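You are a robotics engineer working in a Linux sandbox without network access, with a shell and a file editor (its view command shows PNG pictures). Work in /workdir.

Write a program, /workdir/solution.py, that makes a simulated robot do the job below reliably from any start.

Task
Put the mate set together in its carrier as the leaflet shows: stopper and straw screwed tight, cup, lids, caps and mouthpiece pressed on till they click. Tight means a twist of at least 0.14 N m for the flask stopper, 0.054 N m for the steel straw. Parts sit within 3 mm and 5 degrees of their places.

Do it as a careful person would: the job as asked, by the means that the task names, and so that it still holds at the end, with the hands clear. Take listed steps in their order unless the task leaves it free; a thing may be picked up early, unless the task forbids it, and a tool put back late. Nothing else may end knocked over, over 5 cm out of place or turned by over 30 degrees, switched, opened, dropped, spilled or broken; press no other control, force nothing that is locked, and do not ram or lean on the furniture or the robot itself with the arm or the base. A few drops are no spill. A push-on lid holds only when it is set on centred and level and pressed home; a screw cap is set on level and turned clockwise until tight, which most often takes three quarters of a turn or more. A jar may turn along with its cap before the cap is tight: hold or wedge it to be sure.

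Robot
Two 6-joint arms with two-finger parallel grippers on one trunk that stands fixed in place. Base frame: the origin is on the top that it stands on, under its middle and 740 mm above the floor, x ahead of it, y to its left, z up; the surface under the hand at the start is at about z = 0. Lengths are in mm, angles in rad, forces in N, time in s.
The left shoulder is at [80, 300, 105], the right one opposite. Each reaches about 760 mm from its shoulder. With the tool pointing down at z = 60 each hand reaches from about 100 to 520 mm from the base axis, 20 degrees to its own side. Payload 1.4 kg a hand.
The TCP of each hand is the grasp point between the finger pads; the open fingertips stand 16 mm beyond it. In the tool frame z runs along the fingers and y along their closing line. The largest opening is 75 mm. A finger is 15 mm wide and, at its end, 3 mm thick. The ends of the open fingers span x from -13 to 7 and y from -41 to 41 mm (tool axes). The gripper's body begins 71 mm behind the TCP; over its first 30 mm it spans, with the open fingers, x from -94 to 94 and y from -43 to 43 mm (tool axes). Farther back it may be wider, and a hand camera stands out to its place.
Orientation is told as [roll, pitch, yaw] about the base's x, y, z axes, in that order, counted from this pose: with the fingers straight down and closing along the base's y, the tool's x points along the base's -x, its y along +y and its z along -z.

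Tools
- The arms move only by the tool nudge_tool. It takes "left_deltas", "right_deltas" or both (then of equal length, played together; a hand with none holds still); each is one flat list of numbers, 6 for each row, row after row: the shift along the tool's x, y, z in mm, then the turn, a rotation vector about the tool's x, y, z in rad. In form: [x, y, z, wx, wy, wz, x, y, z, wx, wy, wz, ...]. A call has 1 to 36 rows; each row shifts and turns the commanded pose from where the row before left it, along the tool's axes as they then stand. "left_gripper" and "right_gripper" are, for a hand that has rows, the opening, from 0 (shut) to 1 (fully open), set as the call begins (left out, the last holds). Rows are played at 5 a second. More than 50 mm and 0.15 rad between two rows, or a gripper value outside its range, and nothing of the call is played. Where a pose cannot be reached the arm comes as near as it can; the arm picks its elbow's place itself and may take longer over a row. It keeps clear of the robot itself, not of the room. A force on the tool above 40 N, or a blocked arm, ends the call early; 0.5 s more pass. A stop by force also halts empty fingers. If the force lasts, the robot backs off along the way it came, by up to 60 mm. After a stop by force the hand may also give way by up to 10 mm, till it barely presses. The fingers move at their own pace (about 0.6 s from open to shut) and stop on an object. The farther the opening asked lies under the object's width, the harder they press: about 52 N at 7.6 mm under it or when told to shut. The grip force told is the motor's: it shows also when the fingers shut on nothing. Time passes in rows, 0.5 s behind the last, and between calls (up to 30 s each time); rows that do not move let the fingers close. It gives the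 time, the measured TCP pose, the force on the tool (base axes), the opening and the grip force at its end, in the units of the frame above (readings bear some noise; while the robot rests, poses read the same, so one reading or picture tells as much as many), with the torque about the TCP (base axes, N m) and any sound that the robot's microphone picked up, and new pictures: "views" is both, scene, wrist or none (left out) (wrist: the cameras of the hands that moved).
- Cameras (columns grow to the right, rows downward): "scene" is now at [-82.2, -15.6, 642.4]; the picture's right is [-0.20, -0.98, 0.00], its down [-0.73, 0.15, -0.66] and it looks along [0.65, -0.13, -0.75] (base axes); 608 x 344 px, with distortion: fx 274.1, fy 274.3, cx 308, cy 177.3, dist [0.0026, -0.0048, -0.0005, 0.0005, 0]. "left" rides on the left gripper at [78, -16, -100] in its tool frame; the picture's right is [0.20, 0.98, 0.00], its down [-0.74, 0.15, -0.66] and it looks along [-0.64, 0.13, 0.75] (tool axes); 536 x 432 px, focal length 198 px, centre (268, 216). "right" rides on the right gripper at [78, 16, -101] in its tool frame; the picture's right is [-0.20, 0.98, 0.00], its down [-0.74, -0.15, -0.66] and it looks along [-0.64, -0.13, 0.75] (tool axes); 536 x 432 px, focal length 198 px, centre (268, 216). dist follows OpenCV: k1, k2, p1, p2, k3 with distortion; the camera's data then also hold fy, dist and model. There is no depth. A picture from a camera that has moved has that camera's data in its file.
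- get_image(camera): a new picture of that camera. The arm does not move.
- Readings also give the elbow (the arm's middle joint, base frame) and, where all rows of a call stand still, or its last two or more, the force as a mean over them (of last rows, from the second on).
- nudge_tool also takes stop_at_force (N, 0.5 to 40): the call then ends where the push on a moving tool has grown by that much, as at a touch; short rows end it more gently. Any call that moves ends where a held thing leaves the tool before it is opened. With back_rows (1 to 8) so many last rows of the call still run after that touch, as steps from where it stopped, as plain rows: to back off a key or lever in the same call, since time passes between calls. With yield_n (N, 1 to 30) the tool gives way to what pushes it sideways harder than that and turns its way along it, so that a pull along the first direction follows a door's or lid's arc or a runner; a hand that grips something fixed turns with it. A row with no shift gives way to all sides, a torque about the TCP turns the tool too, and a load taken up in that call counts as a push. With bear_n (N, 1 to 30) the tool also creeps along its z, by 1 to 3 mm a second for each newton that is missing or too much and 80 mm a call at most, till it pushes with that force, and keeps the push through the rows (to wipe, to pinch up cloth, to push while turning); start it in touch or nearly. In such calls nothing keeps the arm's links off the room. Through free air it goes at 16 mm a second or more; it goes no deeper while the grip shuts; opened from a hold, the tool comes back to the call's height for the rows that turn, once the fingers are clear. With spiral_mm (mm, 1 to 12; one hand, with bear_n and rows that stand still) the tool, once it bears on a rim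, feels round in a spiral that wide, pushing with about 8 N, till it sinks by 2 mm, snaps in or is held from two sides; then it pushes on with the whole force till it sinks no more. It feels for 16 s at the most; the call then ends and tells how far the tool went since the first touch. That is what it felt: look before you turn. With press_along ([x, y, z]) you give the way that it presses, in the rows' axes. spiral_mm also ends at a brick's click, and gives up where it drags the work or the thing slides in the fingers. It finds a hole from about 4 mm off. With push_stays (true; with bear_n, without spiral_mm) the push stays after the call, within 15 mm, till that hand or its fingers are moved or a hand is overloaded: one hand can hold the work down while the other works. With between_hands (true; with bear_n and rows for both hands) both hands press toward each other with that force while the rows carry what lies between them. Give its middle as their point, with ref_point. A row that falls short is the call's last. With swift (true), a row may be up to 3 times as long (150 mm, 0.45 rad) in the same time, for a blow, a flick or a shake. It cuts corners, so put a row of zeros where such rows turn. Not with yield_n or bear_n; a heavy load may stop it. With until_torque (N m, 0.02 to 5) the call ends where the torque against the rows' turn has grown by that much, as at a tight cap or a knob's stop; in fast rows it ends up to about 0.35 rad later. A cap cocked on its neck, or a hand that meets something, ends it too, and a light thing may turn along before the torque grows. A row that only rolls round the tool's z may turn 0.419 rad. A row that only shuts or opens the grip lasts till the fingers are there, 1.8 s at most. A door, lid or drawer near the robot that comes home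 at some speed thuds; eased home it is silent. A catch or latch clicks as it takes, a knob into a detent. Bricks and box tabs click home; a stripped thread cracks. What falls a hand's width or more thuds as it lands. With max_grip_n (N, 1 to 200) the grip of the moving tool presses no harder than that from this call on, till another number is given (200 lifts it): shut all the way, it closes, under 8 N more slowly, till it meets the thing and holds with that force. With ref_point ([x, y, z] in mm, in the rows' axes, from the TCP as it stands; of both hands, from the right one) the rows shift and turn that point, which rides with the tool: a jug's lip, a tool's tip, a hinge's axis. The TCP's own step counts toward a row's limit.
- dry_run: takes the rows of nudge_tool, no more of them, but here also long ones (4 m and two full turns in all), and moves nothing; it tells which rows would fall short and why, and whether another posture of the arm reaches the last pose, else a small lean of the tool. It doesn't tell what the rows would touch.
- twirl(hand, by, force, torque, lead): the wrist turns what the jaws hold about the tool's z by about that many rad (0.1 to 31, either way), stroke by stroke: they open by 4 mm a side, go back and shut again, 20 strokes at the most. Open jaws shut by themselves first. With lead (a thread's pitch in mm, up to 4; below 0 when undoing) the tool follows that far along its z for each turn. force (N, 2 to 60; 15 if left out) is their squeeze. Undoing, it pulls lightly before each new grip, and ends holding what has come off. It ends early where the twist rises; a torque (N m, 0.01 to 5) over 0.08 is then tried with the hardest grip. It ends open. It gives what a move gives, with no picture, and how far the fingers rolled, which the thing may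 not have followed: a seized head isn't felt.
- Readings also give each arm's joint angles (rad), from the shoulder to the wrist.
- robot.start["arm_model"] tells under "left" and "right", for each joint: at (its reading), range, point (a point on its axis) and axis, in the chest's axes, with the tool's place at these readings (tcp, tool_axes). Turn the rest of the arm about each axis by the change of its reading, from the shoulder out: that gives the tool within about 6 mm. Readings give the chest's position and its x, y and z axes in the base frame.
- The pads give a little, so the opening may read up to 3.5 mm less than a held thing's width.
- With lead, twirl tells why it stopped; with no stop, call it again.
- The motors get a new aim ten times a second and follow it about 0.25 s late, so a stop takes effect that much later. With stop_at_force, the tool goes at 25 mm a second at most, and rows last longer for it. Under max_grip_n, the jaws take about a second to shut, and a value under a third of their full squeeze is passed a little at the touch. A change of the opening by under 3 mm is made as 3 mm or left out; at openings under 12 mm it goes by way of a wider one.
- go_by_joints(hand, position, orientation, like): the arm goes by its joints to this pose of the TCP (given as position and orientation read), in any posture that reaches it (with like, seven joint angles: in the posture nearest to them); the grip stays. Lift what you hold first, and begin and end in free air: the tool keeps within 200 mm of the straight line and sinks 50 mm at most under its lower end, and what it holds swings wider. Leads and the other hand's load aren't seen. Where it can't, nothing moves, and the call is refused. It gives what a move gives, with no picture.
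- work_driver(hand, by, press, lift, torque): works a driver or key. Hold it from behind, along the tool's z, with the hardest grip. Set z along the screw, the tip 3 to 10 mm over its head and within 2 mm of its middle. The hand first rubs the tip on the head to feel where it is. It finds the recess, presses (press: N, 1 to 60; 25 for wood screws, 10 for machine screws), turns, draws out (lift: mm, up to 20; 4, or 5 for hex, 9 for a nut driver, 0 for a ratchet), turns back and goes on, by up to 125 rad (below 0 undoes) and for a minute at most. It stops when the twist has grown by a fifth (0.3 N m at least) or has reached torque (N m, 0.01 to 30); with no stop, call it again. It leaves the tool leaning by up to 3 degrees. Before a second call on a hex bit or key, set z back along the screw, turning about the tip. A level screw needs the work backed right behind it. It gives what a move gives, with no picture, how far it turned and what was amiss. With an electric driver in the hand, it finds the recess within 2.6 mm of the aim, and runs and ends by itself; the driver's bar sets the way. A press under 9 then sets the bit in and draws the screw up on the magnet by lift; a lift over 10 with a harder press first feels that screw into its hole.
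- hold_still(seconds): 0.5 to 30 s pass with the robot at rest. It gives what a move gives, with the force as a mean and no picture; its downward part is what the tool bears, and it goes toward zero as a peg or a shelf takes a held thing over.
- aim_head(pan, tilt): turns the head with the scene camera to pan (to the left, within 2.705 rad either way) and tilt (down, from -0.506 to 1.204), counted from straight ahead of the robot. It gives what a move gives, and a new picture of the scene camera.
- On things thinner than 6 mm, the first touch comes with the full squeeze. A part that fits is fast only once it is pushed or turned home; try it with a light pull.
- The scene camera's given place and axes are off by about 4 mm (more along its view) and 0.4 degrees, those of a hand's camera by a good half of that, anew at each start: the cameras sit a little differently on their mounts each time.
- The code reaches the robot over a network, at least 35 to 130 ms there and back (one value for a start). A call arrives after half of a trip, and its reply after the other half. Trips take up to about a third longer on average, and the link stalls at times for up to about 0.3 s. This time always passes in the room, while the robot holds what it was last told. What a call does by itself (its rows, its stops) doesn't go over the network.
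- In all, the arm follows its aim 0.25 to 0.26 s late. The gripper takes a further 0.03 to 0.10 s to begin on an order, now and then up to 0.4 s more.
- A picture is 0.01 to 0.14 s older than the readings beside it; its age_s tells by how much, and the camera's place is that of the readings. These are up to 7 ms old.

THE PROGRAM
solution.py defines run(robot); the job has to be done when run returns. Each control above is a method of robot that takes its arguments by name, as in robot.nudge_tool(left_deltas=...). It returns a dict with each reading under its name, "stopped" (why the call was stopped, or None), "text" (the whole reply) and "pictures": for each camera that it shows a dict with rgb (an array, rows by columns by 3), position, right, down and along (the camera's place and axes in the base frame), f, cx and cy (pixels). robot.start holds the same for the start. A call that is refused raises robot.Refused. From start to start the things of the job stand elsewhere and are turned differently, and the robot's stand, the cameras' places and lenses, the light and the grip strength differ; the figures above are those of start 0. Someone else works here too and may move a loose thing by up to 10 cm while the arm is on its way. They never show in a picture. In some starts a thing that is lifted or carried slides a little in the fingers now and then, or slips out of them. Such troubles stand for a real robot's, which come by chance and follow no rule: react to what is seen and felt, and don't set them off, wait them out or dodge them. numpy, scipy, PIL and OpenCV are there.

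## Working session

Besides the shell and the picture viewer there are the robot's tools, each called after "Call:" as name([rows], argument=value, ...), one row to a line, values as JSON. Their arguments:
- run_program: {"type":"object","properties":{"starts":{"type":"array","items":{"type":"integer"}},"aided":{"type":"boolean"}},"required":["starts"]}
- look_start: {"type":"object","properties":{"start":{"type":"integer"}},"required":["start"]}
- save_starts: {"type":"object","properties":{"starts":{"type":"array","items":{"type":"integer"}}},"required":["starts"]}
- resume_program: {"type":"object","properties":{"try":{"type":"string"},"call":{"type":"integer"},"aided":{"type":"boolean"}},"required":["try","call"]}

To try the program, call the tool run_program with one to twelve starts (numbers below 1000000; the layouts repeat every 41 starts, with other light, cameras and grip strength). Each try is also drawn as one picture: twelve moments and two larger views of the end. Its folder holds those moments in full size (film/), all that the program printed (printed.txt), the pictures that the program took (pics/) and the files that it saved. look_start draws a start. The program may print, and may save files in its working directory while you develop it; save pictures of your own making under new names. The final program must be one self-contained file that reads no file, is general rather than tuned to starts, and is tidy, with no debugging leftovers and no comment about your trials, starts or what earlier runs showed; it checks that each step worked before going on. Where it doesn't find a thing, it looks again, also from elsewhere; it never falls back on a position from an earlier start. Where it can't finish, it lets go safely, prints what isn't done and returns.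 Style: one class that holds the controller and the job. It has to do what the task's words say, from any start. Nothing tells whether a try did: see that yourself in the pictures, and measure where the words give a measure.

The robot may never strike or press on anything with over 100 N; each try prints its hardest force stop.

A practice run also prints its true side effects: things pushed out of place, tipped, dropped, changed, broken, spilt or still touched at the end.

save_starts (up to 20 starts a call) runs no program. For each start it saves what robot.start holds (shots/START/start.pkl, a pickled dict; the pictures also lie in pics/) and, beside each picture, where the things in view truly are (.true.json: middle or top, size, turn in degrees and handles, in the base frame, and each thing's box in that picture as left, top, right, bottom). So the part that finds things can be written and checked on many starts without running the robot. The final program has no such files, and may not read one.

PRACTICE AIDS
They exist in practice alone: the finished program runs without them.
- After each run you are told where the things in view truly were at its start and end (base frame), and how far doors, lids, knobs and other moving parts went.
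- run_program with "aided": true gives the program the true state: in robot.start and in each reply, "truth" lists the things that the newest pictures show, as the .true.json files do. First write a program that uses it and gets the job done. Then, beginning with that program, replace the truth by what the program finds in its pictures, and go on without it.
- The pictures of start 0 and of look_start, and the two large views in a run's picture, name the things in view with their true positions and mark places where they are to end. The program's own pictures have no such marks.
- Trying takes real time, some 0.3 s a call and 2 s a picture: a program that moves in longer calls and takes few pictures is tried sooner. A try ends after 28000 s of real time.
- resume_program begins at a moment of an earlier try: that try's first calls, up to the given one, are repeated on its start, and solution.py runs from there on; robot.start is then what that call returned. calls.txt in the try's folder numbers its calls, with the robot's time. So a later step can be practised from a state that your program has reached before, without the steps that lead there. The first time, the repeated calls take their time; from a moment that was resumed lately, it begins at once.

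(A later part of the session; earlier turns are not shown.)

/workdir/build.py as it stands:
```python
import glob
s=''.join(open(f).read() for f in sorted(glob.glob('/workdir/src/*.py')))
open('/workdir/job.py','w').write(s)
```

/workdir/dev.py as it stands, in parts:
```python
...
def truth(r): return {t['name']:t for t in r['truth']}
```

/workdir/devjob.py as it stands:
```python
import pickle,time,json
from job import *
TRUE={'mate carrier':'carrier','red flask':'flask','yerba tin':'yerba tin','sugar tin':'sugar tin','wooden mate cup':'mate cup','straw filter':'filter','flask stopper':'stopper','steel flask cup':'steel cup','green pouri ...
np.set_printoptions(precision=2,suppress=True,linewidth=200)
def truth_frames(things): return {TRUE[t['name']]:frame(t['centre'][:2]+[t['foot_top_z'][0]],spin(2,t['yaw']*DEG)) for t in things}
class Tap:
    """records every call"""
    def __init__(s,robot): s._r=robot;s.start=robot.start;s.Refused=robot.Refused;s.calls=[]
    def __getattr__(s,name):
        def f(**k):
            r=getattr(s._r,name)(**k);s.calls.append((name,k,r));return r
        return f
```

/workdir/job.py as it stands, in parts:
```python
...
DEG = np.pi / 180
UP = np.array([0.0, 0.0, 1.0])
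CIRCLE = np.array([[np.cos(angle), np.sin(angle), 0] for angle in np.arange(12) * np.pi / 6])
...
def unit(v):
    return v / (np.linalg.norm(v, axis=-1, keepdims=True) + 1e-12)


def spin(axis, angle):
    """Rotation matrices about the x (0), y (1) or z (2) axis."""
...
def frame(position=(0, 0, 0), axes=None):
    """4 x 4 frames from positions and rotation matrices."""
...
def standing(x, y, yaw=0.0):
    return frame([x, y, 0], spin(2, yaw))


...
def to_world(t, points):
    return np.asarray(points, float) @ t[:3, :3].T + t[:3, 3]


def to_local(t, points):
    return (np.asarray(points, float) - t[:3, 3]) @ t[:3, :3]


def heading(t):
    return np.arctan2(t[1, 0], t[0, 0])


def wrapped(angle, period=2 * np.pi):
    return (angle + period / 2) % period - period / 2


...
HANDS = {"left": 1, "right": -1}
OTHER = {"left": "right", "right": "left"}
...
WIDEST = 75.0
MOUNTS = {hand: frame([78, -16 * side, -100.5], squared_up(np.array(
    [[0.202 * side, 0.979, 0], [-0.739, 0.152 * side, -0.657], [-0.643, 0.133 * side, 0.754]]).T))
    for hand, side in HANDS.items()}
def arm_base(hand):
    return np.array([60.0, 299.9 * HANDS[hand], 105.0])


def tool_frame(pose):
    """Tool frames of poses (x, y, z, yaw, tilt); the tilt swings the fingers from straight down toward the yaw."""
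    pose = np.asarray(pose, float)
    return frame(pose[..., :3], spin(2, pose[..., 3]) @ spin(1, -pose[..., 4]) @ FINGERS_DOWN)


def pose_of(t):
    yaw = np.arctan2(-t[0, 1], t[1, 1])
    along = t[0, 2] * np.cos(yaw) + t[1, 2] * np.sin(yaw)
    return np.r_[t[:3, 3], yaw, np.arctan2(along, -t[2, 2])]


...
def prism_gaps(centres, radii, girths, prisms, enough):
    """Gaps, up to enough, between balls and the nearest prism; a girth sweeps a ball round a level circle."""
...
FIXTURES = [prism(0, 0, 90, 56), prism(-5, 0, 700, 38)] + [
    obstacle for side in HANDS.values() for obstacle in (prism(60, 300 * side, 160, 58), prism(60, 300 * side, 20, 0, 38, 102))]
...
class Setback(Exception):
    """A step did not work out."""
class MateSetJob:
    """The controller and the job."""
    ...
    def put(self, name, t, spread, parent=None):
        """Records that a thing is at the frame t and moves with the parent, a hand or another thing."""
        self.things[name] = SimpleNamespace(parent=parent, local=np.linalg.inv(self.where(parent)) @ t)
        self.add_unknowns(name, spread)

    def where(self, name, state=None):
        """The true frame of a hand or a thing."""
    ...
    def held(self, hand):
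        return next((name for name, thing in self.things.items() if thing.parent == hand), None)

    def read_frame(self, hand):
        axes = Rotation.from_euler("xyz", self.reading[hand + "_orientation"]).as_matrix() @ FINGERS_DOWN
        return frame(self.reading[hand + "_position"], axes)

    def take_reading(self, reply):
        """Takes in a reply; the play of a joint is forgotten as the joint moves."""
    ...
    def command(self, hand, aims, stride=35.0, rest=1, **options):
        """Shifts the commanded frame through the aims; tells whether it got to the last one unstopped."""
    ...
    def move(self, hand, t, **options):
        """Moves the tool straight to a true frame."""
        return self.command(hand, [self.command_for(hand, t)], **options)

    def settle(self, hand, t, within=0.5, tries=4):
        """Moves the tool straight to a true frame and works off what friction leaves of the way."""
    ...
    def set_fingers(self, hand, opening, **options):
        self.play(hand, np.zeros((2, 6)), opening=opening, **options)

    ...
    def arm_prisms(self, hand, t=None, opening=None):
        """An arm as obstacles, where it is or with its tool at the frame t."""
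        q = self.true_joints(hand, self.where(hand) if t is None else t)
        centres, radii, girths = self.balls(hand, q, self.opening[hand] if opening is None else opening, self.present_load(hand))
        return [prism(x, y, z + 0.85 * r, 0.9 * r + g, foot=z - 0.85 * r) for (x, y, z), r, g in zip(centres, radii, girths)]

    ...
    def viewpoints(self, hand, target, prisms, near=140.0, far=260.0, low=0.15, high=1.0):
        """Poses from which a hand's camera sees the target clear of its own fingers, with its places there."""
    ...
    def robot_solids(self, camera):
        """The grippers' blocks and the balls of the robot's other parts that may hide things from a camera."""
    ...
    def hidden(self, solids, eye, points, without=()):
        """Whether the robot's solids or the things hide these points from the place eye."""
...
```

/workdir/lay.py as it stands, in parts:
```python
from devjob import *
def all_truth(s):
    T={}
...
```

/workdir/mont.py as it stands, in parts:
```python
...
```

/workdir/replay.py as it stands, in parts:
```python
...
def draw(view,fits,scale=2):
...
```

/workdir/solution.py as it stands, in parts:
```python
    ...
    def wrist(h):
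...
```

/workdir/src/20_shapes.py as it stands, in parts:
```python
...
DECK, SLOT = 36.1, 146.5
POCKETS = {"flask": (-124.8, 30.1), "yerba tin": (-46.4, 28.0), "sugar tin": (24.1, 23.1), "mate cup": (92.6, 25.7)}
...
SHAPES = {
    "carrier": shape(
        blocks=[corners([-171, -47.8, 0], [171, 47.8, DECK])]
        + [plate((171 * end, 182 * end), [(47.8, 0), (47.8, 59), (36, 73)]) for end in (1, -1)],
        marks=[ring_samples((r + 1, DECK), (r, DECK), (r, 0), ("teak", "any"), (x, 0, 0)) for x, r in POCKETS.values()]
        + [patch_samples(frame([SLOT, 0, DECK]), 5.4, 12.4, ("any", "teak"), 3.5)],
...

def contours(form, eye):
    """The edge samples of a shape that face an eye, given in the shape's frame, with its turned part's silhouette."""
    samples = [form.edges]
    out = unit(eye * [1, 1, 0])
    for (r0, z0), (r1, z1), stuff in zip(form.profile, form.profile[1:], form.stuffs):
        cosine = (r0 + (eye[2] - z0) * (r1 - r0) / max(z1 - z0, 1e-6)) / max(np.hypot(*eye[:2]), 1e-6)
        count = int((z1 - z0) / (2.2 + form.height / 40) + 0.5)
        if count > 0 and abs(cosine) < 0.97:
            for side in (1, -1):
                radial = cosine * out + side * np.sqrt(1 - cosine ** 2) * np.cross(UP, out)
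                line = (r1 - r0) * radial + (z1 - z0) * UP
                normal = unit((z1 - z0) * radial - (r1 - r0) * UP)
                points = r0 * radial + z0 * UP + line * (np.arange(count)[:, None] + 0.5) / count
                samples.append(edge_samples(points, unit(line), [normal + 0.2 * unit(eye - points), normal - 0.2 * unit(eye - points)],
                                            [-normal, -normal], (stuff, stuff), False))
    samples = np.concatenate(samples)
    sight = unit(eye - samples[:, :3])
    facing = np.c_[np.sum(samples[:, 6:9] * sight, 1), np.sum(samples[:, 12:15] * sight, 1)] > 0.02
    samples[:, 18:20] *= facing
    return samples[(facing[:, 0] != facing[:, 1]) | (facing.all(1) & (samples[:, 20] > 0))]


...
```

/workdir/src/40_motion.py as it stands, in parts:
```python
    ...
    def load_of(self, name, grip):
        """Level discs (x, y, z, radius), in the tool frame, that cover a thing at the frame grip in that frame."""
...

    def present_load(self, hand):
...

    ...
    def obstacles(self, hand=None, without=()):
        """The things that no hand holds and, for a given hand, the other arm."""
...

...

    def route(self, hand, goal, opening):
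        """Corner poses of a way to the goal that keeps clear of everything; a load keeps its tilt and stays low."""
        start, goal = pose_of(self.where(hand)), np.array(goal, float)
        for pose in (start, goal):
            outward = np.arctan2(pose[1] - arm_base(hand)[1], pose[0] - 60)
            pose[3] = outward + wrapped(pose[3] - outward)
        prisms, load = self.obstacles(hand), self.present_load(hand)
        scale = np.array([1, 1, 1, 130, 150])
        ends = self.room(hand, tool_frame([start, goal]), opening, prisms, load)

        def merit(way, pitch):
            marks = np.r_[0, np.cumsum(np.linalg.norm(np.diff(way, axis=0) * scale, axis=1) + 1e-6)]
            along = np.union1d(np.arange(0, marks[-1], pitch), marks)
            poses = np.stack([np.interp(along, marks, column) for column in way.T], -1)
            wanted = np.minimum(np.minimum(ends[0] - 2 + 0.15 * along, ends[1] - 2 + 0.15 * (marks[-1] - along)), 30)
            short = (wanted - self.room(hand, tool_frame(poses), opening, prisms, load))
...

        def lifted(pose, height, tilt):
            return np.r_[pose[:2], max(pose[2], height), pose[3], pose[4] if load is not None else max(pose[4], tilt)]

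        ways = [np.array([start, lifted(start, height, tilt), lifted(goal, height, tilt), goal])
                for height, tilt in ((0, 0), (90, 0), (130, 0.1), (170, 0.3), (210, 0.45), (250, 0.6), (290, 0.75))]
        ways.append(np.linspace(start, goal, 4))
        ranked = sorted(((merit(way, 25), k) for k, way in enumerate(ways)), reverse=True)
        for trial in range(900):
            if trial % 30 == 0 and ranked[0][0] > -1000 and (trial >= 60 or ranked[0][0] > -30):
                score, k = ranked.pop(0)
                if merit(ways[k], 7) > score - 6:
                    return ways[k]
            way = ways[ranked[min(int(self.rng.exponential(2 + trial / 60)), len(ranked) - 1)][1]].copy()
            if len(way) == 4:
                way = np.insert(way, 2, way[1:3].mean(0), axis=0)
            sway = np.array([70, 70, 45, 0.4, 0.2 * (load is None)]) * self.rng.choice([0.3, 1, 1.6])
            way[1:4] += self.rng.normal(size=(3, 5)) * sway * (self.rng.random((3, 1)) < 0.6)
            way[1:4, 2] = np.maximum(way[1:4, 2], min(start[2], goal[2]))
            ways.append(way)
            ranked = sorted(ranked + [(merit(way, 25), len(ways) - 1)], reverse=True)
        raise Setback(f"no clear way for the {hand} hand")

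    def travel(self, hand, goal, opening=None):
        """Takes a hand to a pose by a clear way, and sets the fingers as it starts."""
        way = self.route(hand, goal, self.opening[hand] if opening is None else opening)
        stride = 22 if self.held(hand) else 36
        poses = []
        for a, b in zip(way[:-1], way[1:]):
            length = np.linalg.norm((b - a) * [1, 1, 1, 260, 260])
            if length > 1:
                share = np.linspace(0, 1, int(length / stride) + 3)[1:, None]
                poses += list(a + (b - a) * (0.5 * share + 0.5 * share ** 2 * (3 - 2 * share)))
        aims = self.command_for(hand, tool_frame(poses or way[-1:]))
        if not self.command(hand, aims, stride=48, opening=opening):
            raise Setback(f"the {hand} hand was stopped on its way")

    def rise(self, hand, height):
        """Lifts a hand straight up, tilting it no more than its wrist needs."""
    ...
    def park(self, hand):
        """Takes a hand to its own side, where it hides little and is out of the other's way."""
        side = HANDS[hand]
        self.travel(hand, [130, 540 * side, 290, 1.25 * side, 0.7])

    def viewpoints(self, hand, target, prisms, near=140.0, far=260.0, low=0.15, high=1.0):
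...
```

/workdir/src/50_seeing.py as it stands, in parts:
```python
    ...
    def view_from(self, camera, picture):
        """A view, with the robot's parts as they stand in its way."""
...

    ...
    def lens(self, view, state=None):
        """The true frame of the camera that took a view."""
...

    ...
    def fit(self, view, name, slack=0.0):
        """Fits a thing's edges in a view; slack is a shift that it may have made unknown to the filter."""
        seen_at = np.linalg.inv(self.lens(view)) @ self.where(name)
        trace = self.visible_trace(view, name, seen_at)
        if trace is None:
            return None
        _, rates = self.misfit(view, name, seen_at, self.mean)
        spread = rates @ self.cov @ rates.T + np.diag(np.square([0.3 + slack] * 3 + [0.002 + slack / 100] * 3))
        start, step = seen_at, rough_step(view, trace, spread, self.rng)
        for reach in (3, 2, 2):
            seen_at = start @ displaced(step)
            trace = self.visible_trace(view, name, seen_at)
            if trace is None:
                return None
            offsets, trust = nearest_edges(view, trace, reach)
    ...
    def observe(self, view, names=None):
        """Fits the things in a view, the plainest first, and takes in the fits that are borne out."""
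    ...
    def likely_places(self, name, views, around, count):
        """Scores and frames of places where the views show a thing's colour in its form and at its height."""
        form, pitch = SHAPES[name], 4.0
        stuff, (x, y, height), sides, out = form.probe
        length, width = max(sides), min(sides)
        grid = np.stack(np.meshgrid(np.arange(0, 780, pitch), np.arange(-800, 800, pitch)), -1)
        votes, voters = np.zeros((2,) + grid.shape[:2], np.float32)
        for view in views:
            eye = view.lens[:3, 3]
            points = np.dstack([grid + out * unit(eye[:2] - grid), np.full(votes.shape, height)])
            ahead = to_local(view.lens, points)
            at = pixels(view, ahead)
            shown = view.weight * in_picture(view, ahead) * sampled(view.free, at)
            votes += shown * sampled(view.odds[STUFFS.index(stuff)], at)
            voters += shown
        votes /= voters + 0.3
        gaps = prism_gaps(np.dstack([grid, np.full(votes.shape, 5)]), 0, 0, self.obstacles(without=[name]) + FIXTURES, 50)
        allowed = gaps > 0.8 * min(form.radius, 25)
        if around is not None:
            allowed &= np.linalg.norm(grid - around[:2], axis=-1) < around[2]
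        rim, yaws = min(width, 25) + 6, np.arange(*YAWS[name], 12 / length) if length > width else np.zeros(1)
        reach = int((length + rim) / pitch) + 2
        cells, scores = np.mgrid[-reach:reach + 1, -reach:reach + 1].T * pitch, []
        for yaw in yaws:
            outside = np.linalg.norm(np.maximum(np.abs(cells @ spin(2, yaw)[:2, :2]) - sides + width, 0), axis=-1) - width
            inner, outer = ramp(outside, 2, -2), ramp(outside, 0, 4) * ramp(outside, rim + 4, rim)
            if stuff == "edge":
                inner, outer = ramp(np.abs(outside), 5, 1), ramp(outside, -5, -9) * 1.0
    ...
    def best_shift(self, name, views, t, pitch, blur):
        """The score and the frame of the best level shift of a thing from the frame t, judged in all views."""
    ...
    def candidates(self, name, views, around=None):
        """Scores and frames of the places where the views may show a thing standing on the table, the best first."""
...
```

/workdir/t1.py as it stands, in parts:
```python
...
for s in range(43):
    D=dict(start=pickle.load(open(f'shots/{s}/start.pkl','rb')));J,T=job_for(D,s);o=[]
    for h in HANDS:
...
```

```bash
cd /workdir; python - <<'E'
s=open('src/50_seeing.py').read()
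s=s.replace('''        grid = np.stack(np.meshgrid(np.arange(0, 780, pitch), np.arange(-800, 800, pitch)), -1)
''','''        low, high = np.array([[0, -800], [780, 800]])
        if around is not None:
            low, high = np.clip(around[:2] + np.array([[-1], [1]]) * (around[2] + 1.5 * form.radius + 20), low, high)
        grid = np.stack(np.meshgrid(*(np.arange(a, b + 1, pitch) for a, b in zip(low, high))), -1)
''')
s=s.replace('''            allowed &= np.linalg.norm(grid - around[:2], axis=-1) < around[2]''','''            allowed &= np.linalg.norm(grid - around[:2], axis=-1) < around[2] + np.hypot(x, y)''')
s+='''
    # ------------------------------------------------------------------------------------------------------- finding

    def stand(self, name, t, views):
        """Records that a thing stands on the table at about the frame t."""
        if name == "holder":
            t = max((t, t @ standing(0, 0, np.pi)), key=lambda t: self.best_shift("mouthpiece", views, t @ STORED["mouthpiece"], 2, 1.5)[0])
        self.put(name, t, [8, 8, 0.05, 0, 0, 6 / SHAPES[name].radius * bool(SHAPES[name].blocks)])
        for part, place in STORED.items():
            if name == "holder" and part not in self.things:
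                self.put(part, t @ place, [0.5, 0.5, 0.5, 0.04, 0.04, 0], name)

    def locate(self, names, views, around=None):
        """Searches the views for things; of those that are alike the plainest find is settled first."""
        for group in ALIKE:
            group = [name for name in group if name in names]
            while group:
                offers = [(score, name, t) for name in group for score, t in self.candidates(name, views, around)[:1]]
                score, name, t = max(offers, key=lambda offer: offer[0], default=(0, None, None))
                if score < FOUND:
                    break
                group.remove(name)
                step = name in self.things and np.linalg.inv(self.where(name)) @ t
                if step is False or np.linalg.norm(step[:2, 3]) > 10 or name == "carrier" and abs(heading(step)) > 0.1:
                    self.stand(name, t, views)

    def snap(self, *hands):
        """Views from the cameras of these hands."""
        reply = self.take_reading(self.robot.nudge_tool(views="wrist", **{hand + "_deltas": [0.0] * 6 for hand in hands}))
        return [self.view_from(hand, reply["pictures"][hand]) for hand in hands]

    def overview(self, pan, tilt=0.9):
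        return self.view_from("scene", self.take_reading(self.robot.aim_head(pan=pan, tilt=tilt))["pictures"]["scene"])

    def survey(self):
        """Finds all things and, with them as landmarks, the errors of the arms."""
        pictures = self.robot.start["pictures"]
        for hand in HANDS:
            self.observe(self.view_from(hand, pictures[hand]), [hand])
        views = [self.view_from("scene", pictures["scene"])]
        for hand in HANDS:
            self.rise(hand, 240)
        for hand in HANDS:
            self.park(hand)
        views += [self.overview(pan) for pan in (0.45, -0.45, 0.0)]
        self.locate(LANDMARKS, views)
        for view in views[1:]:
            self.observe(view)
        for view in views:
            view.lens = self.lens(view)
        views += self.tour(TOURS[0])
        self.locate(SHAPES, views)
        for tour in TOURS[1:]:
            missing = [name for group in ALIKE for name in group if name not in self.things]
            if missing:
                views += self.tour(tour)
                self.locate(missing, views)

    def tour(self, poses):
        """Looks over the table with each hand from these poses, given for the left one."""
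        views = []
        for hand, side in HANDS.items():
            for pose in np.multiply(poses, [1, side, 1, side, 1]):
                if self.room(hand, tool_frame([pose]), WIDEST, self.obstacles(hand))[0] > 15:
                    self.travel(hand, pose, WIDEST)
                    views += self.snap(hand)
                    self.observe(views[-1])
            self.park(hand)
        return views
'''
open('src/50_seeing.py','w').write(s)
s=open('src/20_shapes.py').read()
s=s.replace('''

def contours(form''','''STORED = {"straw": frame([0, 0, 8]), "mouthpiece": frame([0, -50, 30])}
ALIKE = (("carrier",), ("flask",), ("leaflet",), ("holder",), ("mate cup",), ("yerba tin", "green lid", "green cap"),
         ("sugar tin", "yellow lid", "yellow cap"), ("stopper",), ("steel cup",), ("filter",))
LANDMARKS = [name for group in ALIKE[:-2] for name in group]
FOUND = 0.6
TOURS = ([[330, 200, 250, -0.6, 0.5], [330, 90, 250, -1.3, 0.55], [380, 260, 250, 0.35, 0.62], [290, 480, 250, 0.55, 0.5]],
         [[400, 420, 260, -0.9, 0.7], [230, 130, 250, -1.2, 0.45], [440, 380, 250, 0.2, 0.7], [200, 500, 250, 1.2, 0.45]])


def contours(form''')
open('src/20_shapes.py','w').write(s)

s=open('src/40_motion.py').read()
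s=s.replace('''    def route(self, hand, goal, opening):
        """Corner poses of a way to the goal that keeps clear of everything; a load keeps its tilt and stays low."""
        start, goal = pose_of(self.where(hand)), np.array(goal, float)
''','''    def route(self, hand, start, goal, opening, prisms, load, patience=900):
        """Corner poses of a way that keeps clear of everything, or None; a load keeps its tilt and stays low."""
        start, goal = np.array(start, float), np.array(goal, float)
''').replace('''        prisms, load = self.obstacles(hand), self.present_load(hand)
        scale''','''        scale''').replace("for trial in range(900):","for trial in range(patience):").replace('''        raise Setback(f"no clear way for the {hand} hand")
''','''        return None
''').replace('''        way = self.route(hand, goal, self.opening[hand] if opening is None else opening)
''','''        way = self.route(hand, pose_of(self.where(hand)), goal, self.opening[hand] if opening is None else opening,
                         self.obstacles(hand), self.present_load(hand))
        if way is None:
            raise Setback(f"no clear way for the {hand} hand")
''').replace('''        side = HANDS[hand]
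        self.travel(hand, [130, 540 * side, 290, 1.25 * side, 0.7])
''','''        pose = np.array([130, 540 * HANDS[hand], 290, 1.25 * HANDS[hand], 0.7])
        if np.linalg.norm(self.where(hand)[:3, 3] - pose[:3]) > 50:
            self.travel(hand, pose)
''')
open('src/40_motion.py','w').write(s)
E
cat > src/22_parts.py <<'E'


def part(base, seat, depth, grips, squeeze, tilt):
    """A part sits on its base at the seat, which it enters by the depth; it is gripped at rows (height, width)."""
    return SimpleNamespace(base=base, seat=frame(seat), depth=depth, grips=grips, squeeze=squeeze, tilt=tilt)


def pocketed(name, grips, squeeze, tilt):
    return part("carrier", [POCKETS[name][0], 0, FLOOR], DECK - FLOOR, grips, squeeze, tilt)


FLOOR = 8.0
PARTS = {
    "sugar tin": pocketed("sugar tin", [(68, 44)], 25, 0.3),
    "yerba tin": pocketed("yerba tin", [(85, 54)], 25, 0.35),
    "flask": pocketed("flask", [(135, 57.6)], 60, 0.6),
    "filter": part("carrier", [SLOT, 0, FLOOR], DECK - FLOOR, [(54, 13.9)], 25, 0.3),
    "mate cup": pocketed("mate cup", [(66, 56.5)], 25, 0.3),
    "straw": part("filter", [0, 0, 42], 9.6, [(82, 14.4)], 25, 0.1),
    "stopper": part("flask", [0, 0, 171.7], 13, [(31.5, 37.4)], 25, 0.5),
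    "yellow lid": part("sugar tin", [0, 0, 71.6], 6, [(23.5, 44)], 40, 0.3),
    "green lid": part("yerba tin", [0, 0, 93.5], 6, [(23.5, 53.8)], 40, 0.3),
    "steel cup": part("flask", [0, 0, 155.8], 46.5, [(42, 58)], 40, 0.5),
    "mouthpiece": part("straw", [0, 0, 114.8], 12.7, [(18.5, 13.5)], 30, 0.4),
    "yellow cap": part("yellow lid", [0, 0, 28.1], 12.1, [(18.5, 22)], 30, 0.3),
    "green cap": part("green lid", [0, 0, 28.1], 12.1, [(18.5, 26.7)], 30, 0.3)}
E
cat > src/60_handling.py <<'E'

    # ------------------------------------------------------------------------------------------------------ handling

    def grasp_poses(self, hand, name, t):
        """Poses, by grip and by yaw, with the TCP on the axis of a thing at the frame t."""
        outward = np.arctan2(*(t[:3, 3] - arm_base(hand))[1::-1])
        return np.array([[[*to_world(t, [0, 0, height]), outward + yaw, tilt] for yaw in SWINGS]
                         for height, _ in PARTS[name].grips for tilt in TILTS])

    def grasp_merits(self, hand, name, t, lift):
        """Grasp poses and their merits: the room that they leave, there and lifted, and the ease of the wrist."""
        poses, part = self.grasp_poses(hand, name, t), PARTS[name]
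        prisms, opening = self.obstacles(without=[name, part.base if lift < 0 else name]), min(part.grips[0][1] + 16, WIDEST)
        room = np.minimum(*(self.room(hand, tool_frame(poses + [0, 0, z, 0, 0]), opening, prisms, enough=14) for z in (0, abs(lift))))
        return poses, np.where(room > 3, room - 4 * np.abs(poses[..., 4] - part.tilt) - 1.2 * np.abs(SWINGS), -99)

    def lift_of(self, name):
        """How far a part is lifted when it is picked: out of its holder, and till the open fingers clear its top."""
        return max(SHAPES[name].height - PARTS[name].grips[0][0] + 30, 35)

    def legs(self, hand, name, start, end, seated):
        """The ways in which a hand can take a part from one frame to another, the best first."""
        part = PARTS[name]
        picks, first = self.grasp_merits(hand, name, start, self.lift_of(name))
        if first.max() < -50:
            return []
        places, second = self.grasp_merits(hand, name, end, -max(part.depth + 25, self.lift_of(name)) if seated else self.lift_of(name))
        merits = first[:, :, None] + second[:, None, :] + 2 * np.minimum(first[:, :, None], second[:, None, :])
        if name == "filter" and seated:
            turn = places[:, None, :, 3] - picks[:, :, None, 3] - heading(end) + heading(start)
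            merits[np.abs(wrapped(turn, np.pi)) > 0.11] = -999
        legs = []
        for grip, table in enumerate(merits):
            a, b = np.unravel_index(np.argmax(table), table.shape)
            if table[a, b] > -50:
                legs.append(SimpleNamespace(merit=table[a, b] / 4, hand=hand, pick=picks[grip, a], place=places[grip, b], end=end,
                                            seated=seated, grip=part.grips[grip // len(TILTS)]))
        return sorted(legs, key=lambda leg: -leg.merit)

    def passable(self, name, leg):
        """Whether there is a clear way for a leg's load."""
        load = self.load_of(name, np.linalg.inv(tool_frame(leg.pick)) @ frame(leg.pick[:3] - leg.grip[0] * UP))
        start, goal = leg.pick + [0, 0, self.lift_of(name), 0, 0], leg.place + [0, 0, PARTS[name].depth * leg.seated + 14, 0, 0]
        return self.route(leg.hand, start, goal, leg.grip[1], self.obstacles(without=[name]), load, 200) is not None

    def plan(self, name):
        """The next leg of a part's way to its seat: straight there, or to a free spot from which it gets there."""
        part, start = PARTS[name], self.where(name)
        seat = self.where(part.base) @ part.seat
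        direct = sorted((leg for hand in HANDS for leg in self.legs(hand, name, start, seat, True)), key=lambda leg: -leg.merit)
        direct = next((leg for leg in direct[:6] if self.passable(name, leg)), None)
        if direct and (direct.merit > 5 or name in STORED):
            return direct
        spots = np.array([[x, y, 5] for x in range(140, 520, 30) for y in range(-360, 361, 30)], float)
        gaps = prism_gaps(spots, SHAPES[name].radius, 0, self.obstacles(without=[name]) + FIXTURES, 70)
        order = np.argsort(0.1 * np.linalg.norm(spots - [300, 0, 0], axis=1) - gaps)
        relays, tried = [], []
        for spot in spots[order][gaps[order] > 20]:
            if len(tried) < 12 and all(np.linalg.norm(spot - other) > 55 for other in tried):
                tried.append(spot)
                for yaw in np.arange(0, np.pi, 0.8 if name == "filter" else 4):
                    end = standing(*spot[:2], yaw)
                    onward = max((leg.merit for hand in HANDS for leg in self.legs(hand, name, end, seat, True)), default=-99)
                    relays += [(min(leg.merit, onward) + 0.1 * (leg.merit + onward), leg) for hand in HANDS if onward > -50
                               for leg in self.legs(hand, name, start, end, False)[:2]]
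        for merit, leg in sorted(relays, key=lambda pair: -pair[0])[:12]:
            if (not direct or merit > direct.merit + 5) and self.passable(name, leg):
                return leg
        if not direct:
            raise Setback(f"no way to bring the {name} to its place")
        return direct
E
python - <<'E'
s=open('/workdir/src/22_parts.py').read()
s+='''TILTS, SWINGS = np.arange(0, 1.35, 0.1), np.arange(-1.8, 1.81, 0.2)
'''
open('/workdir/src/22_parts.py','w').write(s)
E
python build.py; cat > t6.py <<'E'
from lay import *
for s in map(int,sys.argv[1:]):
    if s==24: continue
    class Rb: start=pickle.load(open(f'shots/{s}/start.pkl','rb'));Refused=Exception
    J=MateSetJob(Rb);T=all_truth(s);o=[];t0=time.time()
    for n,t in T.items(): J.put(n,t if n not in STORED else T['holder']@STORED[n],[1]*6)
    for n,p in PARTS.items():
        w=''
        if n in T:
          for k in range(3):
            try: leg=J.plan(n)
            except Setback: w+='FAIL';break
            w+='%s%.0f/%.0f'%(leg.hand[0].upper(),leg.pick[4]*10,leg.merit)
            if leg.seated: break
            w+='>';J.put(n,leg.end,[1]*6)
        J.put(n,J.where(p.base)@p.seat,[1]*6,p.base);o.append(n[:1]+n.split()[-1][:2]+':'+w)
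    print(s,' '.join(o),'%.0fs'%(time.time()-t0),flush=True)
E
import_fix=$(grep -c "import sys" devjob.py); sed -i 's/^import pickle,time,json/import pickle,time,json,sys/' devjob.py; export OMP_NUM_THREADS=1; (timeout 500 python t6.py $(seq 0 2 40) > o1.txt 2>&1 & timeout 500 python t6.py $(seq 1 2 40) > o2.txt 2>&1; wait); sort -n o1.txt o2.txt
```

```text
0 sti:R4/14 yti:L3/14 ffl:L8/13 ffi:R3/13 mcu:R3/13 sst:R3/13 sst:L5/14 yli:R3/13 gli:L3/14>R6/13 scu:L5/14 mmo:R8/4 yca:R3/14 gca:R4/13 3s
1 sti:R3/14 yti:L6/12 ffl:L6/14 ffi:R5/11>R3/14 mcu:R5/13 sst:R3/13 sst:R6/14 yli:L3/13 gli:R6/13 scu:L8/13 mmo:R10/4 yca:R3/14 gca: 9s
2 sti:R4/14 yti:L3/14 ffl:L6/14 ffi:L4/13 mcu:R6/12 sst:L8/11 sst:L6/13 yli:L5/13 gli:L5/13 scu:L7/13 mmo:L10/4 yca:R5/13 gca:L4/13 2s
3 sti:R5/13 yti:L2/13 ffl:L6/14 ffi:R3/13 mcu:L3/14 sst:R3/13 sst:R6/14 yli:R4/13 gli:L2/10 scu:L5/14 mmo:R8/4 yca:R3/14 gca:R4/13 2s
4 sti:R3/13 yti:R4/14 ffl:L6/14 ffi:R3/14 mcu:R3/13 sst:R3/13 sst:L6/14 yli:R4/13 gli:L5/13 scu:L6/14 mmo: yca:R4/14 gca:L4/13 1s
5 sti:R3/14 yti:L7/13 ffl:L12/11 ffi:R3/13 mcu:R3/14 sst:R3/13 sst:R5/14 yli:R3/12 gli:R7/12 scu:R6/13 mmo:R10/4 yca:FAIL gca:R7/12 2s
6 sti: yti:L3/13 ffl:L7/14 ffi:R3/13 mcu:R3/14 sst:R4/13 sst:L5/14 yli:R3/13 gli:L7/11 scu:L5/14 mmo: yca:R3/14 gca:L7/12 1s
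7 sti:R3/14 yti:L3/14 ffl:L9/12 ffi:R3/13 mcu:R3/14 sst:R3/13 sst:L5/14 yli:L3/14 gli:L1/13 scu:L6/14 mmo:R8/4 yca:R3/14 gca:R4/14 1s
8 sti:R3/14 yti:L3/14 ffl:L6/14 ffi:R3/14 mcu:R3/14 sst:R5/12 sst:L5/14 yli:R3/14 gli:L5/13 scu:R5/14 mmo:R10/4 yca:R3/14 gca:L4/14 2s
9 sti: yti:L3/13 ffl:L7/14 ffi:R3/13 mcu:R8/8 sst:R4/13 sst:R5/14 yli:R1/12 gli:L6/9 scu:R5/14 mmo:R10/4 yca:R3/14 gca:L7/12 1s
10 sti:R6/13 yti:L1/12 ffl:L6/14 ffi: mcu:L3/14 sst:R4/13 sst:R5/14 yli:R3/13 gli:L2/8 scu:L5/14 mmo:R10/4 yca:R3/14 gca:L7/9 1s
11 sti:R3/14 yti:L5/13 ffl:L6/14 ffi:R3/13 mcu:R3/13 sst:R3/13 sst:R5/13 yli: gli:L3/14>R5/12 scu:R5/14 mmo:R10/4 yca:R1/12 gca:R4/13 2s
12 sti:R3/14 yti:R3/13 ffl:L6/14>L6/14>R5/8 ffi:R3/13 mcu:R3/14 sst:R5/12 sst:L5/14>R7/13 yli:L8/9 gli:L8/9 scu:L5/14>R8/13 mmo:R10/4 yca:FAIL gca:R7/6 6s
13 sti:R3/14 yti:L4/13 ffl:R7/13 ffi:R3/14 mcu:R3/14 sst:R4/13 sst:L9/5 yli:L4/14 gli:L5/13 scu:R8/13 mmo:R10/4 yca:R3/14 gca:L5/13 2s
14 sti: yti:L3/14 ffl:L6/14 ffi:R3/14 mcu:R4/13 sst:R5/12 sst:L5/14 yli:R3/14 gli:L1/9 scu:L5/14 mmo:R10/4 yca:R3/13 gca:L7/11 1s
15 sti:R7/12 yti:L3/14 ffl:L6/14 ffi:R3/13 mcu:R3/13 sst:R3/13 sst:L5/14 yli:R4/13 gli:L3/14>R5/13 scu:L5/14 mmo:R10/4 yca:R3/14 gca:L2/11 4s
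16 sti:R3/14 yti:L3/14 ffl:L6/14 ffi:R4/13 mcu:L3/14 sst:R3/13 sst:L5/14 yli:R3/14 gli:L1/13 scu:L6/14 mmo:R10/4 yca:R3/14 gca:L1/11 1s
17 sti:R3/14 yti:L3/14 ffl:L6/14 ffi:R3/13 mcu:R1/12>R3/14 sst:R4/13 sst:R5/14 yli:R3/14 gli:L5/13 scu:R6/14 mmo:R10/4 yca:R4/14 gca:L4/13 4s
18 sti:R3/14 yti:L4/14 ffl:L6/14 ffi:R3/14 mcu:L3/13 sst:R3/13 sst: yli:R3/14 gli:L5/12 scu:L7/13 mmo:L10/4 yca: gca:L5/12 1s
19 sti:R3/14 yti:L6/13 ffl:L9/13 ffi:R4/13 mcu:R8/7 sst:R3/13 sst:R9/5 yli:R7/12 gli:L5/13 scu:R7/13 mmo:R10/4 yca:R3/14 gca:L7/12 2s
20 sti:R3/14 yti:R3/13 ffl:L11/12 ffi:R3/13 mcu:R3/14 sst:R4/13 sst:R5/13 yli:R7/12 gli:L7/12 scu:R8/13 mmo:R10/4 yca:R3/14 gca:L7/12 2s
21 sti:R3/14 yti:L3/14 ffl:L8/13 ffi:R3/13 mcu:R3/14 sst:R3/13 sst:L5/14 yli:L3/13 gli:L1/13 scu:L6/14 mmo:L10/4 yca:R3/14 gca:L7/10 1s
22 sti:R3/14 yti:L3/14 ffl:L6/14 ffi:R3/13 mcu:L3/14 sst:R3/13 sst:L5/14 yli:R3/14 gli:L8/9 scu:L5/13 mmo:L10/4 yca:L3/14 gca:L2/10 2s
23 sti:R3/13 yti:L7/13 ffl:R6/14 ffi:R6/12 mcu:R3/13 sst:R3/13 sst:R5/13 yli:FAIL gli:L4/14>R6/9 scu:R6/13 mmo:R8/4 yca:R3/13 gca:R6/8 3s
25 sti:R5/13 yti:L6/13 ffl:L9/13 ffi:R3/13 mcu:R3/13 sst:R4/13 sst:R5/13 yli:R3/13 gli:L5/13 scu:R6/13 mmo:R10/4 yca:R3/14 gca:L4/13 2s
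26 sti:L3/14 yti:L3/14 ffl:L6/14 ffi:R3/14 mcu:R3/14 sst:R3/13 sst:L5/14 yli:R3/13 gli:L1/13 scu:L6/13 mmo:R10/4 yca:R3/14 gca:R6/11 2s
27 sti:R3/14 yti:R4/13 ffl:L7/14 ffi:L4/13 mcu:R3/13 sst:R3/13 sst:L7/13 yli:R3/13 gli:L5/13 scu:R6/13 mmo:L10/4 yca:R3/14 gca:L4/13 1s
28 sti:R3/14 yti:L3/14 ffl:L7/14 ffi:L3/14 mcu:R3/14 sst:R4/13 sst:L7/13 yli:R3/14 gli:L5/13 scu:R8/13 mmo:R10/4 yca:R3/14 gca:L4/13 2s
29 sti:R3/14 yti:L4/14 ffl:L6/14 ffi:R3/13 mcu:R5/12 sst:R3/13 sst:L5/14 yli:R3/13 gli:R7/12 scu:L6/14 mmo:R8/3 yca:R3/14 gca:R4/13 3s
30 sti:L3/14 yti:L7/12 ffl:L5/13 ffi:R3/14 mcu:R3/14 sst:R3/13 sst:R8/13 yli:R3/13 gli:L1/13 scu:L7/13 mmo:R10/4 yca:R3/14 gca:R5/13 2s
31 sti:R3/14 yti:L7/12 ffl:L6/14 ffi:R9/6 mcu:L3/13 sst:R3/12 sst:L5/14 yli:R3/14 gli:L5/13 scu:L6/14 mmo:R10/4 yca:R3/14 gca:L4/13 1s
32 sti:R4/13 yti:R3/13 ffl:R7/13 ffi:R3/14 mcu:R3/14 sst:R3/13 sst:R5/14 yli:R3/13 gli:L3/14>R6/12 scu:R6/14 mmo:R10/4 yca:R3/13 gca:R6/12 3s
33 sti:R4/14 yti:L3/14 ffl:L6/14 ffi:L3/14 mcu:R7/12 sst:R5/12 sst:L6/14 yli:R3/14 gli:L8/9 scu:R5/14 mmo:R8/4 yca:R3/14 gca:L4/13 2s
34 sti:R3/14 yti:R6/12 ffl:L11/12 ffi:R3/13 mcu:R3/14 sst:R3/13 sst:R5/14 yli:R5/13 gli:L8/9 scu:R6/13 mmo:R8/4 yca:FAIL gca:R7/11 3s
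35 sti:R3/14 yti:L3/13 ffl:L6/14 ffi: mcu:R7/10 sst:R7/12 sst: yli:R3/14 gli: scu:L6/14 mmo:R8/4 yca:R3/14 gca:L6/12 1s
36 sti:R3/14 yti:FAIL ffl:FAIL ffi:R4/13 mcu:L3/13 sst:R6/12 sst:R5/14 yli:R3/14 gli:L5/13 scu:L6/14 mmo:R10/4 yca:L3/14 gca:L4/13 2s
37 sti:R3/14 yti:L4/14 ffl:L5/13 ffi:L3/13 mcu:R3/14 sst:R3/13 sst:L6/14 yli:R3/14 gli:L1/12 scu:L7/13 mmo:R10/4 yca:R3/14 gca:L6/13>R5/13 2s
38 sti:R3/14 yti:L3/14 ffl:L6/14 ffi: mcu:R3/14 sst:R5/12 sst:L6/14 yli:R3/14 gli:L5/13 scu:L7/13 mmo:R10/4 yca:R3/13 gca:L4/13 1s
39 sti:R3/14 yti:L3/14 ffl:L6/14 ffi:R3/14 mcu:R7/12 sst:R5/12 sst:R5/13 yli:R3/14 gli:L5/13 scu:R6/13 mmo:R10/4 yca:R3/14 gca:L6/11 2s
40 sti:R4/14 yti:L3/14 ffl:L6/14 ffi:R3/13 mcu:R3/13 sst:R3/13 sst:L5/14 yli:R3/13 gli:L3/7 scu:L6/14 mmo:R10/4 yca:R3/14 gca:L3/14>R4/13 3s
```

```bash
cd /workdir; python - <<'E'
s=open('src/60_handling.py').read()
s=s.replace('''        prisms, opening = self.obstacles(without=[name, part.base if lift < 0 else name]), min(part.grips[0][1] + 16, WIDEST)
''','''        prisms = np.array(self.obstacles(without=[name, part.base if lift < 0 else name]))
        prisms[prisms[:, 8] < t[2, 3] + 2, 8] -= 7
        opening = min(part.grips[0][1] + 16, WIDEST)
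''')
s+='''
    def look(self, *hands):
        """Updates the estimate from the hands' cameras; gives, for each thing, how many views bore it out."""
        seen = {}
        for view in self.snap(*hands):
            for name, fit in self.observe(view).items():
                seen[name] = seen.get(name, 0) + fit.good
        return seen

    def grasp_frame(self, name, leg):
        return tool_frame(np.r_[to_world(self.where(name), [0, 0, leg.grip[0]]), leg.pick[3:]])

    def pick(self, name, leg):
        """Grips a part and lifts it."""
        hand, width, lift = leg.hand, leg.grip[1], self.lift_of(name)
        self.park(OTHER[hand])
        self.travel(hand, leg.pick + [0, 0, lift, 0, 0], min(width + 18, WIDEST))
        for height in (lift, min(lift, SHAPES[name].height - leg.grip[0] + 21), 0):
            if height < lift:
                self.settle(hand, frame(height * UP) @ self.grasp_frame(name, leg), 0.8, 2)
            if not self.look(hand).get(name):
                raise Setback(f"the {name} is not where it was")
        self.settle(hand, self.grasp_frame(name, leg))
        self.set_fingers(hand, 0, max_grip_n=PARTS[name].squeeze)
        if not width - 6 < self.opening[hand] < width + 2.5:
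            self.set_fingers(hand, min(width + 18, WIDEST))
            raise Setback(f"the fingers missed the {name}")
        t = self.where(name)
        t[:3, 3] -= self.where(hand)[:3, 1] * to_local(self.where(hand), to_world(t, [0, 0, leg.grip[0]]))[1]
        self.put(name, t, [1, 1, 1.5, 0.025, 0.025, 0.05 * (name == "filter")], hand)
        self.move(hand, frame(lift * UP) @ self.where(hand), stride=12)
        self.look(hand)

    def carrying_frame(self, hand, name, t, yaw):
        """The tool frame, at about this yaw, that brings the held part to the frame t, up to a turn about its axis."""
        grip = np.linalg.inv(self.where(name)) @ self.where(hand)
        turn = wrapped(yaw - pose_of(t @ grip)[3])
        return t @ standing(0, 0, np.pi * round(turn / np.pi) if name == "filter" else turn) @ grip

    def watch(self, hand, target, clear_of):
        """Brings a hand's camera to see the target from the side, while the other hand works there; tells whether it can."""
        worker = OTHER[hand]
        prisms = self.obstacles(hand) + self.arm_prisms(worker, clear_of, WIDEST)
        poses, lenses = self.viewpoints(hand, target, prisms, 130, 330, 0.2, 0.8)
        across = unit((self.where(worker) @ MOUNTS[worker])[:3, 3] - target)
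        merits = -np.linalg.norm(lenses - target, axis=1) / 120 - np.abs(unit(lenses - target) @ across) ** 2
        solids, name = self.robot_solids(hand), self.held(worker)
        marks = np.r_[target + (SHAPES[name].radius + 2) * CIRCLE, target + [[0, 0, 15], [0, 0, 30]]]
        best = np.argsort(-merits)[:25]
        shown = [1 - self.hidden(solids, lenses[k], marks, [name]).mean() for k in best]
        for k in best[np.argsort(-merits[best] - 3 * np.array(shown))][:3]:
            if self.route(hand, pose_of(self.where(hand)), poses[k], WIDEST, self.obstacles(hand), None, 100) is not None:
                self.travel(hand, poses[k], WIDEST)
                return True
        return False

    def seat_of(self, name, height=0.0):
        return self.where(PARTS[name].base) @ PARTS[name].seat @ frame(height * UP)

    def offset(self, name):
        """A part's place in the frame of its seat, and its lean."""
        t = np.linalg.inv(self.seat_of(name)) @ self.where(name)
        return t[:3, 3], np.arccos(min(t[2, 2], 1))

    def line_up(self, name, leg, cameras):
        """Brings the held part to just above its seat, centred and level."""
        hand, depth = leg.hand, PARTS[name].depth
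        for gap in (6, 2.5, 2.5, 2.5, 2.5):
            self.look(*cameras)
            place, lean = self.offset(name)
            if np.linalg.norm(place[:2]) < 0.5 and lean < 1.0 * DEG and place[2] < depth + 4:
                break
            self.settle(hand, self.carrying_frame(hand, name, self.seat_of(name, depth + gap), leg.place[3]), 0.35)

    def let_go(self, hand, name, base):
        """Opens the fingers round a part, which from then on moves with the base, and draws the hand up."""
        self.put(name, self.where(name), [0.8, 0.8, 1.5, 0.02, 0.02, 0.05 * (name == "filter")], base)
        self.set_fingers(hand, min(self.opening[hand] + 16, WIDEST))
        self.move(hand, frame(self.lift_of(name) * UP) @ self.where(hand), stride=15)

    def bring(self, name, leg):
        """Carries the held part to above its seat and lines it up; gives the cameras that see it."""
        hand, depth = leg.hand, PARTS[name].depth
        self.travel(hand, pose_of(self.carrying_frame(hand, name, self.seat_of(name, depth + 14), leg.place[3])))
        watched = self.watch(OTHER[hand], self.seat_of(name, depth)[:3, 3], self.carrying_frame(hand, name, self.seat_of(name), leg.place[3]))
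        cameras = [hand, OTHER[hand]][:1 + watched]
        self.line_up(name, leg, cameras)
        return cameras

    def set_down(self, name, leg):
        """Stands the held part on a free spot of the table."""
        hand = leg.hand
        self.travel(hand, pose_of(self.carrying_frame(hand, name, frame(20 * UP) @ leg.end, leg.place[3])))
        self.look(hand)
        self.settle(hand, self.carrying_frame(hand, name, frame(4 * UP) @ leg.end, leg.place[3]))
        self.move(hand, frame(-6 * UP) @ self.where(hand), stride=3)
        self.let_go(hand, name, None)
        self.look(hand)
'''
open('src/60_handling.py','w').write(s)
E
python build.py; cat > dv.py <<'E'
"""dev harness: logging, checkpoints, truth comparison"""
import os
from devjob import *
from replay import draw
class Tap:
    def __init__(s,robot): s._r=robot;s.start=robot.start;s.Refused=robot.Refused;s.n=0;s.truth={};s.note(robot.start)
    def note(s,r):
        for t in r.get('truth',[]):
            if t['name'] in TRUE: s.truth[TRUE[t['name']]]=t
    def __getattr__(s,name):
        def f(**k):
            r=getattr(s._r,name)(**k);s.n+=1;s.note(r);s.last=r;return r
        return f
KEEP=('mean','cov','slots','things','aim','mounts','joints','opening')
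class Dev(MateSetJob):
    shots=0;quiet=False
    def __init__(s,robot):
        super().__init__(Tap(robot));s.t0=time.time()
    def save(s,tag):
        pickle.dump(({k:getattr(s,k) for k in KEEP},s.robot.n),open(f'ck_{tag}.pkl','wb'));print('CK',tag,'call',s.robot.n,'%.0fs'%(time.time()-s.t0))
    def load(s,path):
        d,s.robot.n=pickle.load(open(path,'rb'));s.__dict__.update(d)
    def observe(s,view,names=None):
        F=super().observe(view,names);s.shots+=1;s.F=F
        im=np.ascontiguousarray(draw(view,[f for f in F.values()],1));cv2.imwrite('o%03d_%s.jpg'%(s.robot.n,view.camera),im[...,::-1],[1,92])
        with open('fits.txt','a') as f: print(s.robot.n,view.camera,' '.join('%s:%d/%.2f/%.1f'%(n,f.count,f.support,f.surprise)+'!'*int(not f.good) for n,f in F.items()),file=f)
        return F
    def tell(s,name,tag=''):
        p,l=s.offset(name);T=s.robot.truth;b=PARTS[name].base;o=''
        if name in T and b in T:
            tb=frame(T[b]['centre'][:2]+[T[b]['foot_top_z'][0]],spin(2,T[b]['yaw']*DEG))@PARTS[name].seat
            o='true %s z%.0f tilt %s'%((np.array(T[name]['centre'][:2])-tb[:2,3]).round(0),T[name]['foot_top_z'][0],T[name]['tilt'])
        print(s.robot.n,name,tag,'off',p.round(1),'lean %.1f'%(l/DEG),o)
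    def force(s,h): r=s.reading;return 'F%s T%s op %.1f g %.0f %s %s'%(np.array(r[h+'_ft_force']).round(0),np.array(r[h+'_wrist_torque']),r[h+'_opening'],r[h+'_gripper_force'],r['stopped'] or '',{k:v for k,v in r.items() if not k.startswith(('left_','right_','chest','head')) and k not in('t','text','pictures','stopped','truth')} or '')
E
cat > solution.py <<'E'
import sys
sys.path.insert(0,'/workdir')
from dv import *
def run(robot):
    J=Dev(robot);J.survey();J.save('survey')
    T=truth_frames(J.robot.truth.values());print(len(J.things),' '.join('%.0f'%np.linalg.norm((J.where(n)-T[n])[:2,3]) for n in J.things if n in T))
    for n in ['sugar tin','yerba tin','flask','filter','mate cup']:
        while 1:
            leg=J.plan(n);h=leg.hand;J.pick(n,leg);print(n,h,leg.pick.round(1),J.force(h))
            if leg.seated: break
            J.set_down(n,leg)
        cams=J.bring(n,leg);J.tell(n,cams)
        J.move(h,J.carrying_frame(h,n,J.seat_of(n,-8),leg.place[3]),stride=6);J.tell(n,J.force(h))
        J.command(h,[J.read_frame(h)]);J.let_go(h,n,'carrier');J.look(*cams);J.tell(n,'end');J.save(n.replace(' ','_'))
E
```

```text
(no output)
```

Call:
run_program(starts=[0], aided=true)

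```text
start 0: the program crashed; ended at 112 s after 43 calls; force stops 0; side effects: ms sugar is still touched; picture: runs/010_start0/film.png
truly, at the start (base frame, mm): mate carrier middle [239.0, -145.0, 37.0], turned -82.0 degrees; red flask middle [608.0, 150.0, 93.0], turned -174.0 degrees; yerba tin middle [319.0, 141.0, 50.0], turned -108.0 degrees; sugar tin middle [524.0, -549.0, 39.0], turned 8.0 degrees; wooden mate cup middle [383.0, -258.0, 44.0], turned -99.0 degrees; straw filter middle [364.0, -11.0, 26.0], turned 33.0 degrees; flask stopper middle [505.0, 247.0, 16.0], turned -27.0 degrees; steel flask cup middle [377.0, 55.0, 27.0], turned 104.0 degrees; green pouring lid middle [543.0, 339.0, 21.0], turned -67.0 degrees; green spout cap middle [451.0, 42.0, 9.0], turned -159.0 degrees; yellow pouring lid middle [421.0, -75.0, 21.0], turned 120.0 degrees; yellow spout cap middle [463.0, -324.0, 9.0], turned -69.0 degrees; steel straw middle [353.0, -457.0, 72.0], turned -112.0 degrees; blue mouthpiece middle [334.0, -503.0, 42.0], turned -112.0 degrees; straw holder middle [353.0, -457.0, 20.0], turned -22.0 degrees; leaflet middle [652.0, -155.0, 133.0], turned -92.0 degrees
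truly, at the end (base frame, mm): mate carrier middle [239.0, -145.0, 37.0], turned -82.0 degrees; red flask middle [608.0, 150.0, 93.0], turned -174.0 degrees; yerba tin middle [319.0, 141.0, 50.0], turned -108.0 degrees; sugar tin middle [241.0, -169.0, 89.0], turned 72.0 degrees; wooden mate cup middle [383.0, -258.0, 44.0], turned -99.0 degrees; straw filter middle [364.0, -11.0, 26.0], turned 33.0 degrees; flask stopper middle [505.0, 247.0, 16.0], turned -27.0 degrees; steel flask cup middle [377.0, 55.0, 27.0], turned 104.0 degrees; green pouring lid middle [543.0, 339.0, 21.0], turned -67.0 degrees; green spout cap middle [451.0, 42.0, 9.0], turned -159.0 degrees; yellow pouring lid middle [421.0, -75.0, 21.0], turned 120.0 degrees; yellow spout cap middle [463.0, -324.0, 9.0], turned -69.0 degrees; straw holder middle [353.0, -457.0, 20.0], turned -22.0 degrees; leaflet middle [652.0, -155.0, 133.0], turned -92.0 degrees
CK survey call 25 65s
16 3 5 5 4 4 104 4 4 5 4 4 4 5 4 3 2
sugar tin right [ 526.4 -544.7   68.    -0.5    0.4] F[-3.  2. -2.] T[-0.03 -0.01 -0.03] op 43.2 g 25  {"right joints allow a turn about the tool's z of": [2.094, -1.92]}
Traceback (most recent call last):
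  File "solution.py", line 12, in run
    cams=J.bring(n,leg);J.tell(n,cams)
  File "/workdir/job.py", line 1372, in bring
    watched = self.watch(OTHER[hand], self.seat_of(name, depth)[:3, 3], self.carrying_frame(hand, name, self.seat_of(name), leg.place[3]))
  File "/workdir/job.py", line 1337, in watch
    shown = [1 - self.hidden(solids, lenses[k], marks, [name]).mean() for k in best]
                 ~~~~~~~~~~~^^^^^^^^^^^^^^^^^^^^^^^^^^^^^^^^^^
  File "/workdir/job.py", line 981, in hidden
    hidden |= behind_planes(planes, eye, points)
              ~~~~~~~~~~~~~^^^^^^^^^^^^^^^^^^^^^
  File "/workdir/job.py", line 421, in behind_planes
    start = planes[:, :3] @ eye + planes[:, 3]
                                  ~~~~~~^^^^^^
IndexError: index 3 is out of bounds for axis 1 with size 3
```

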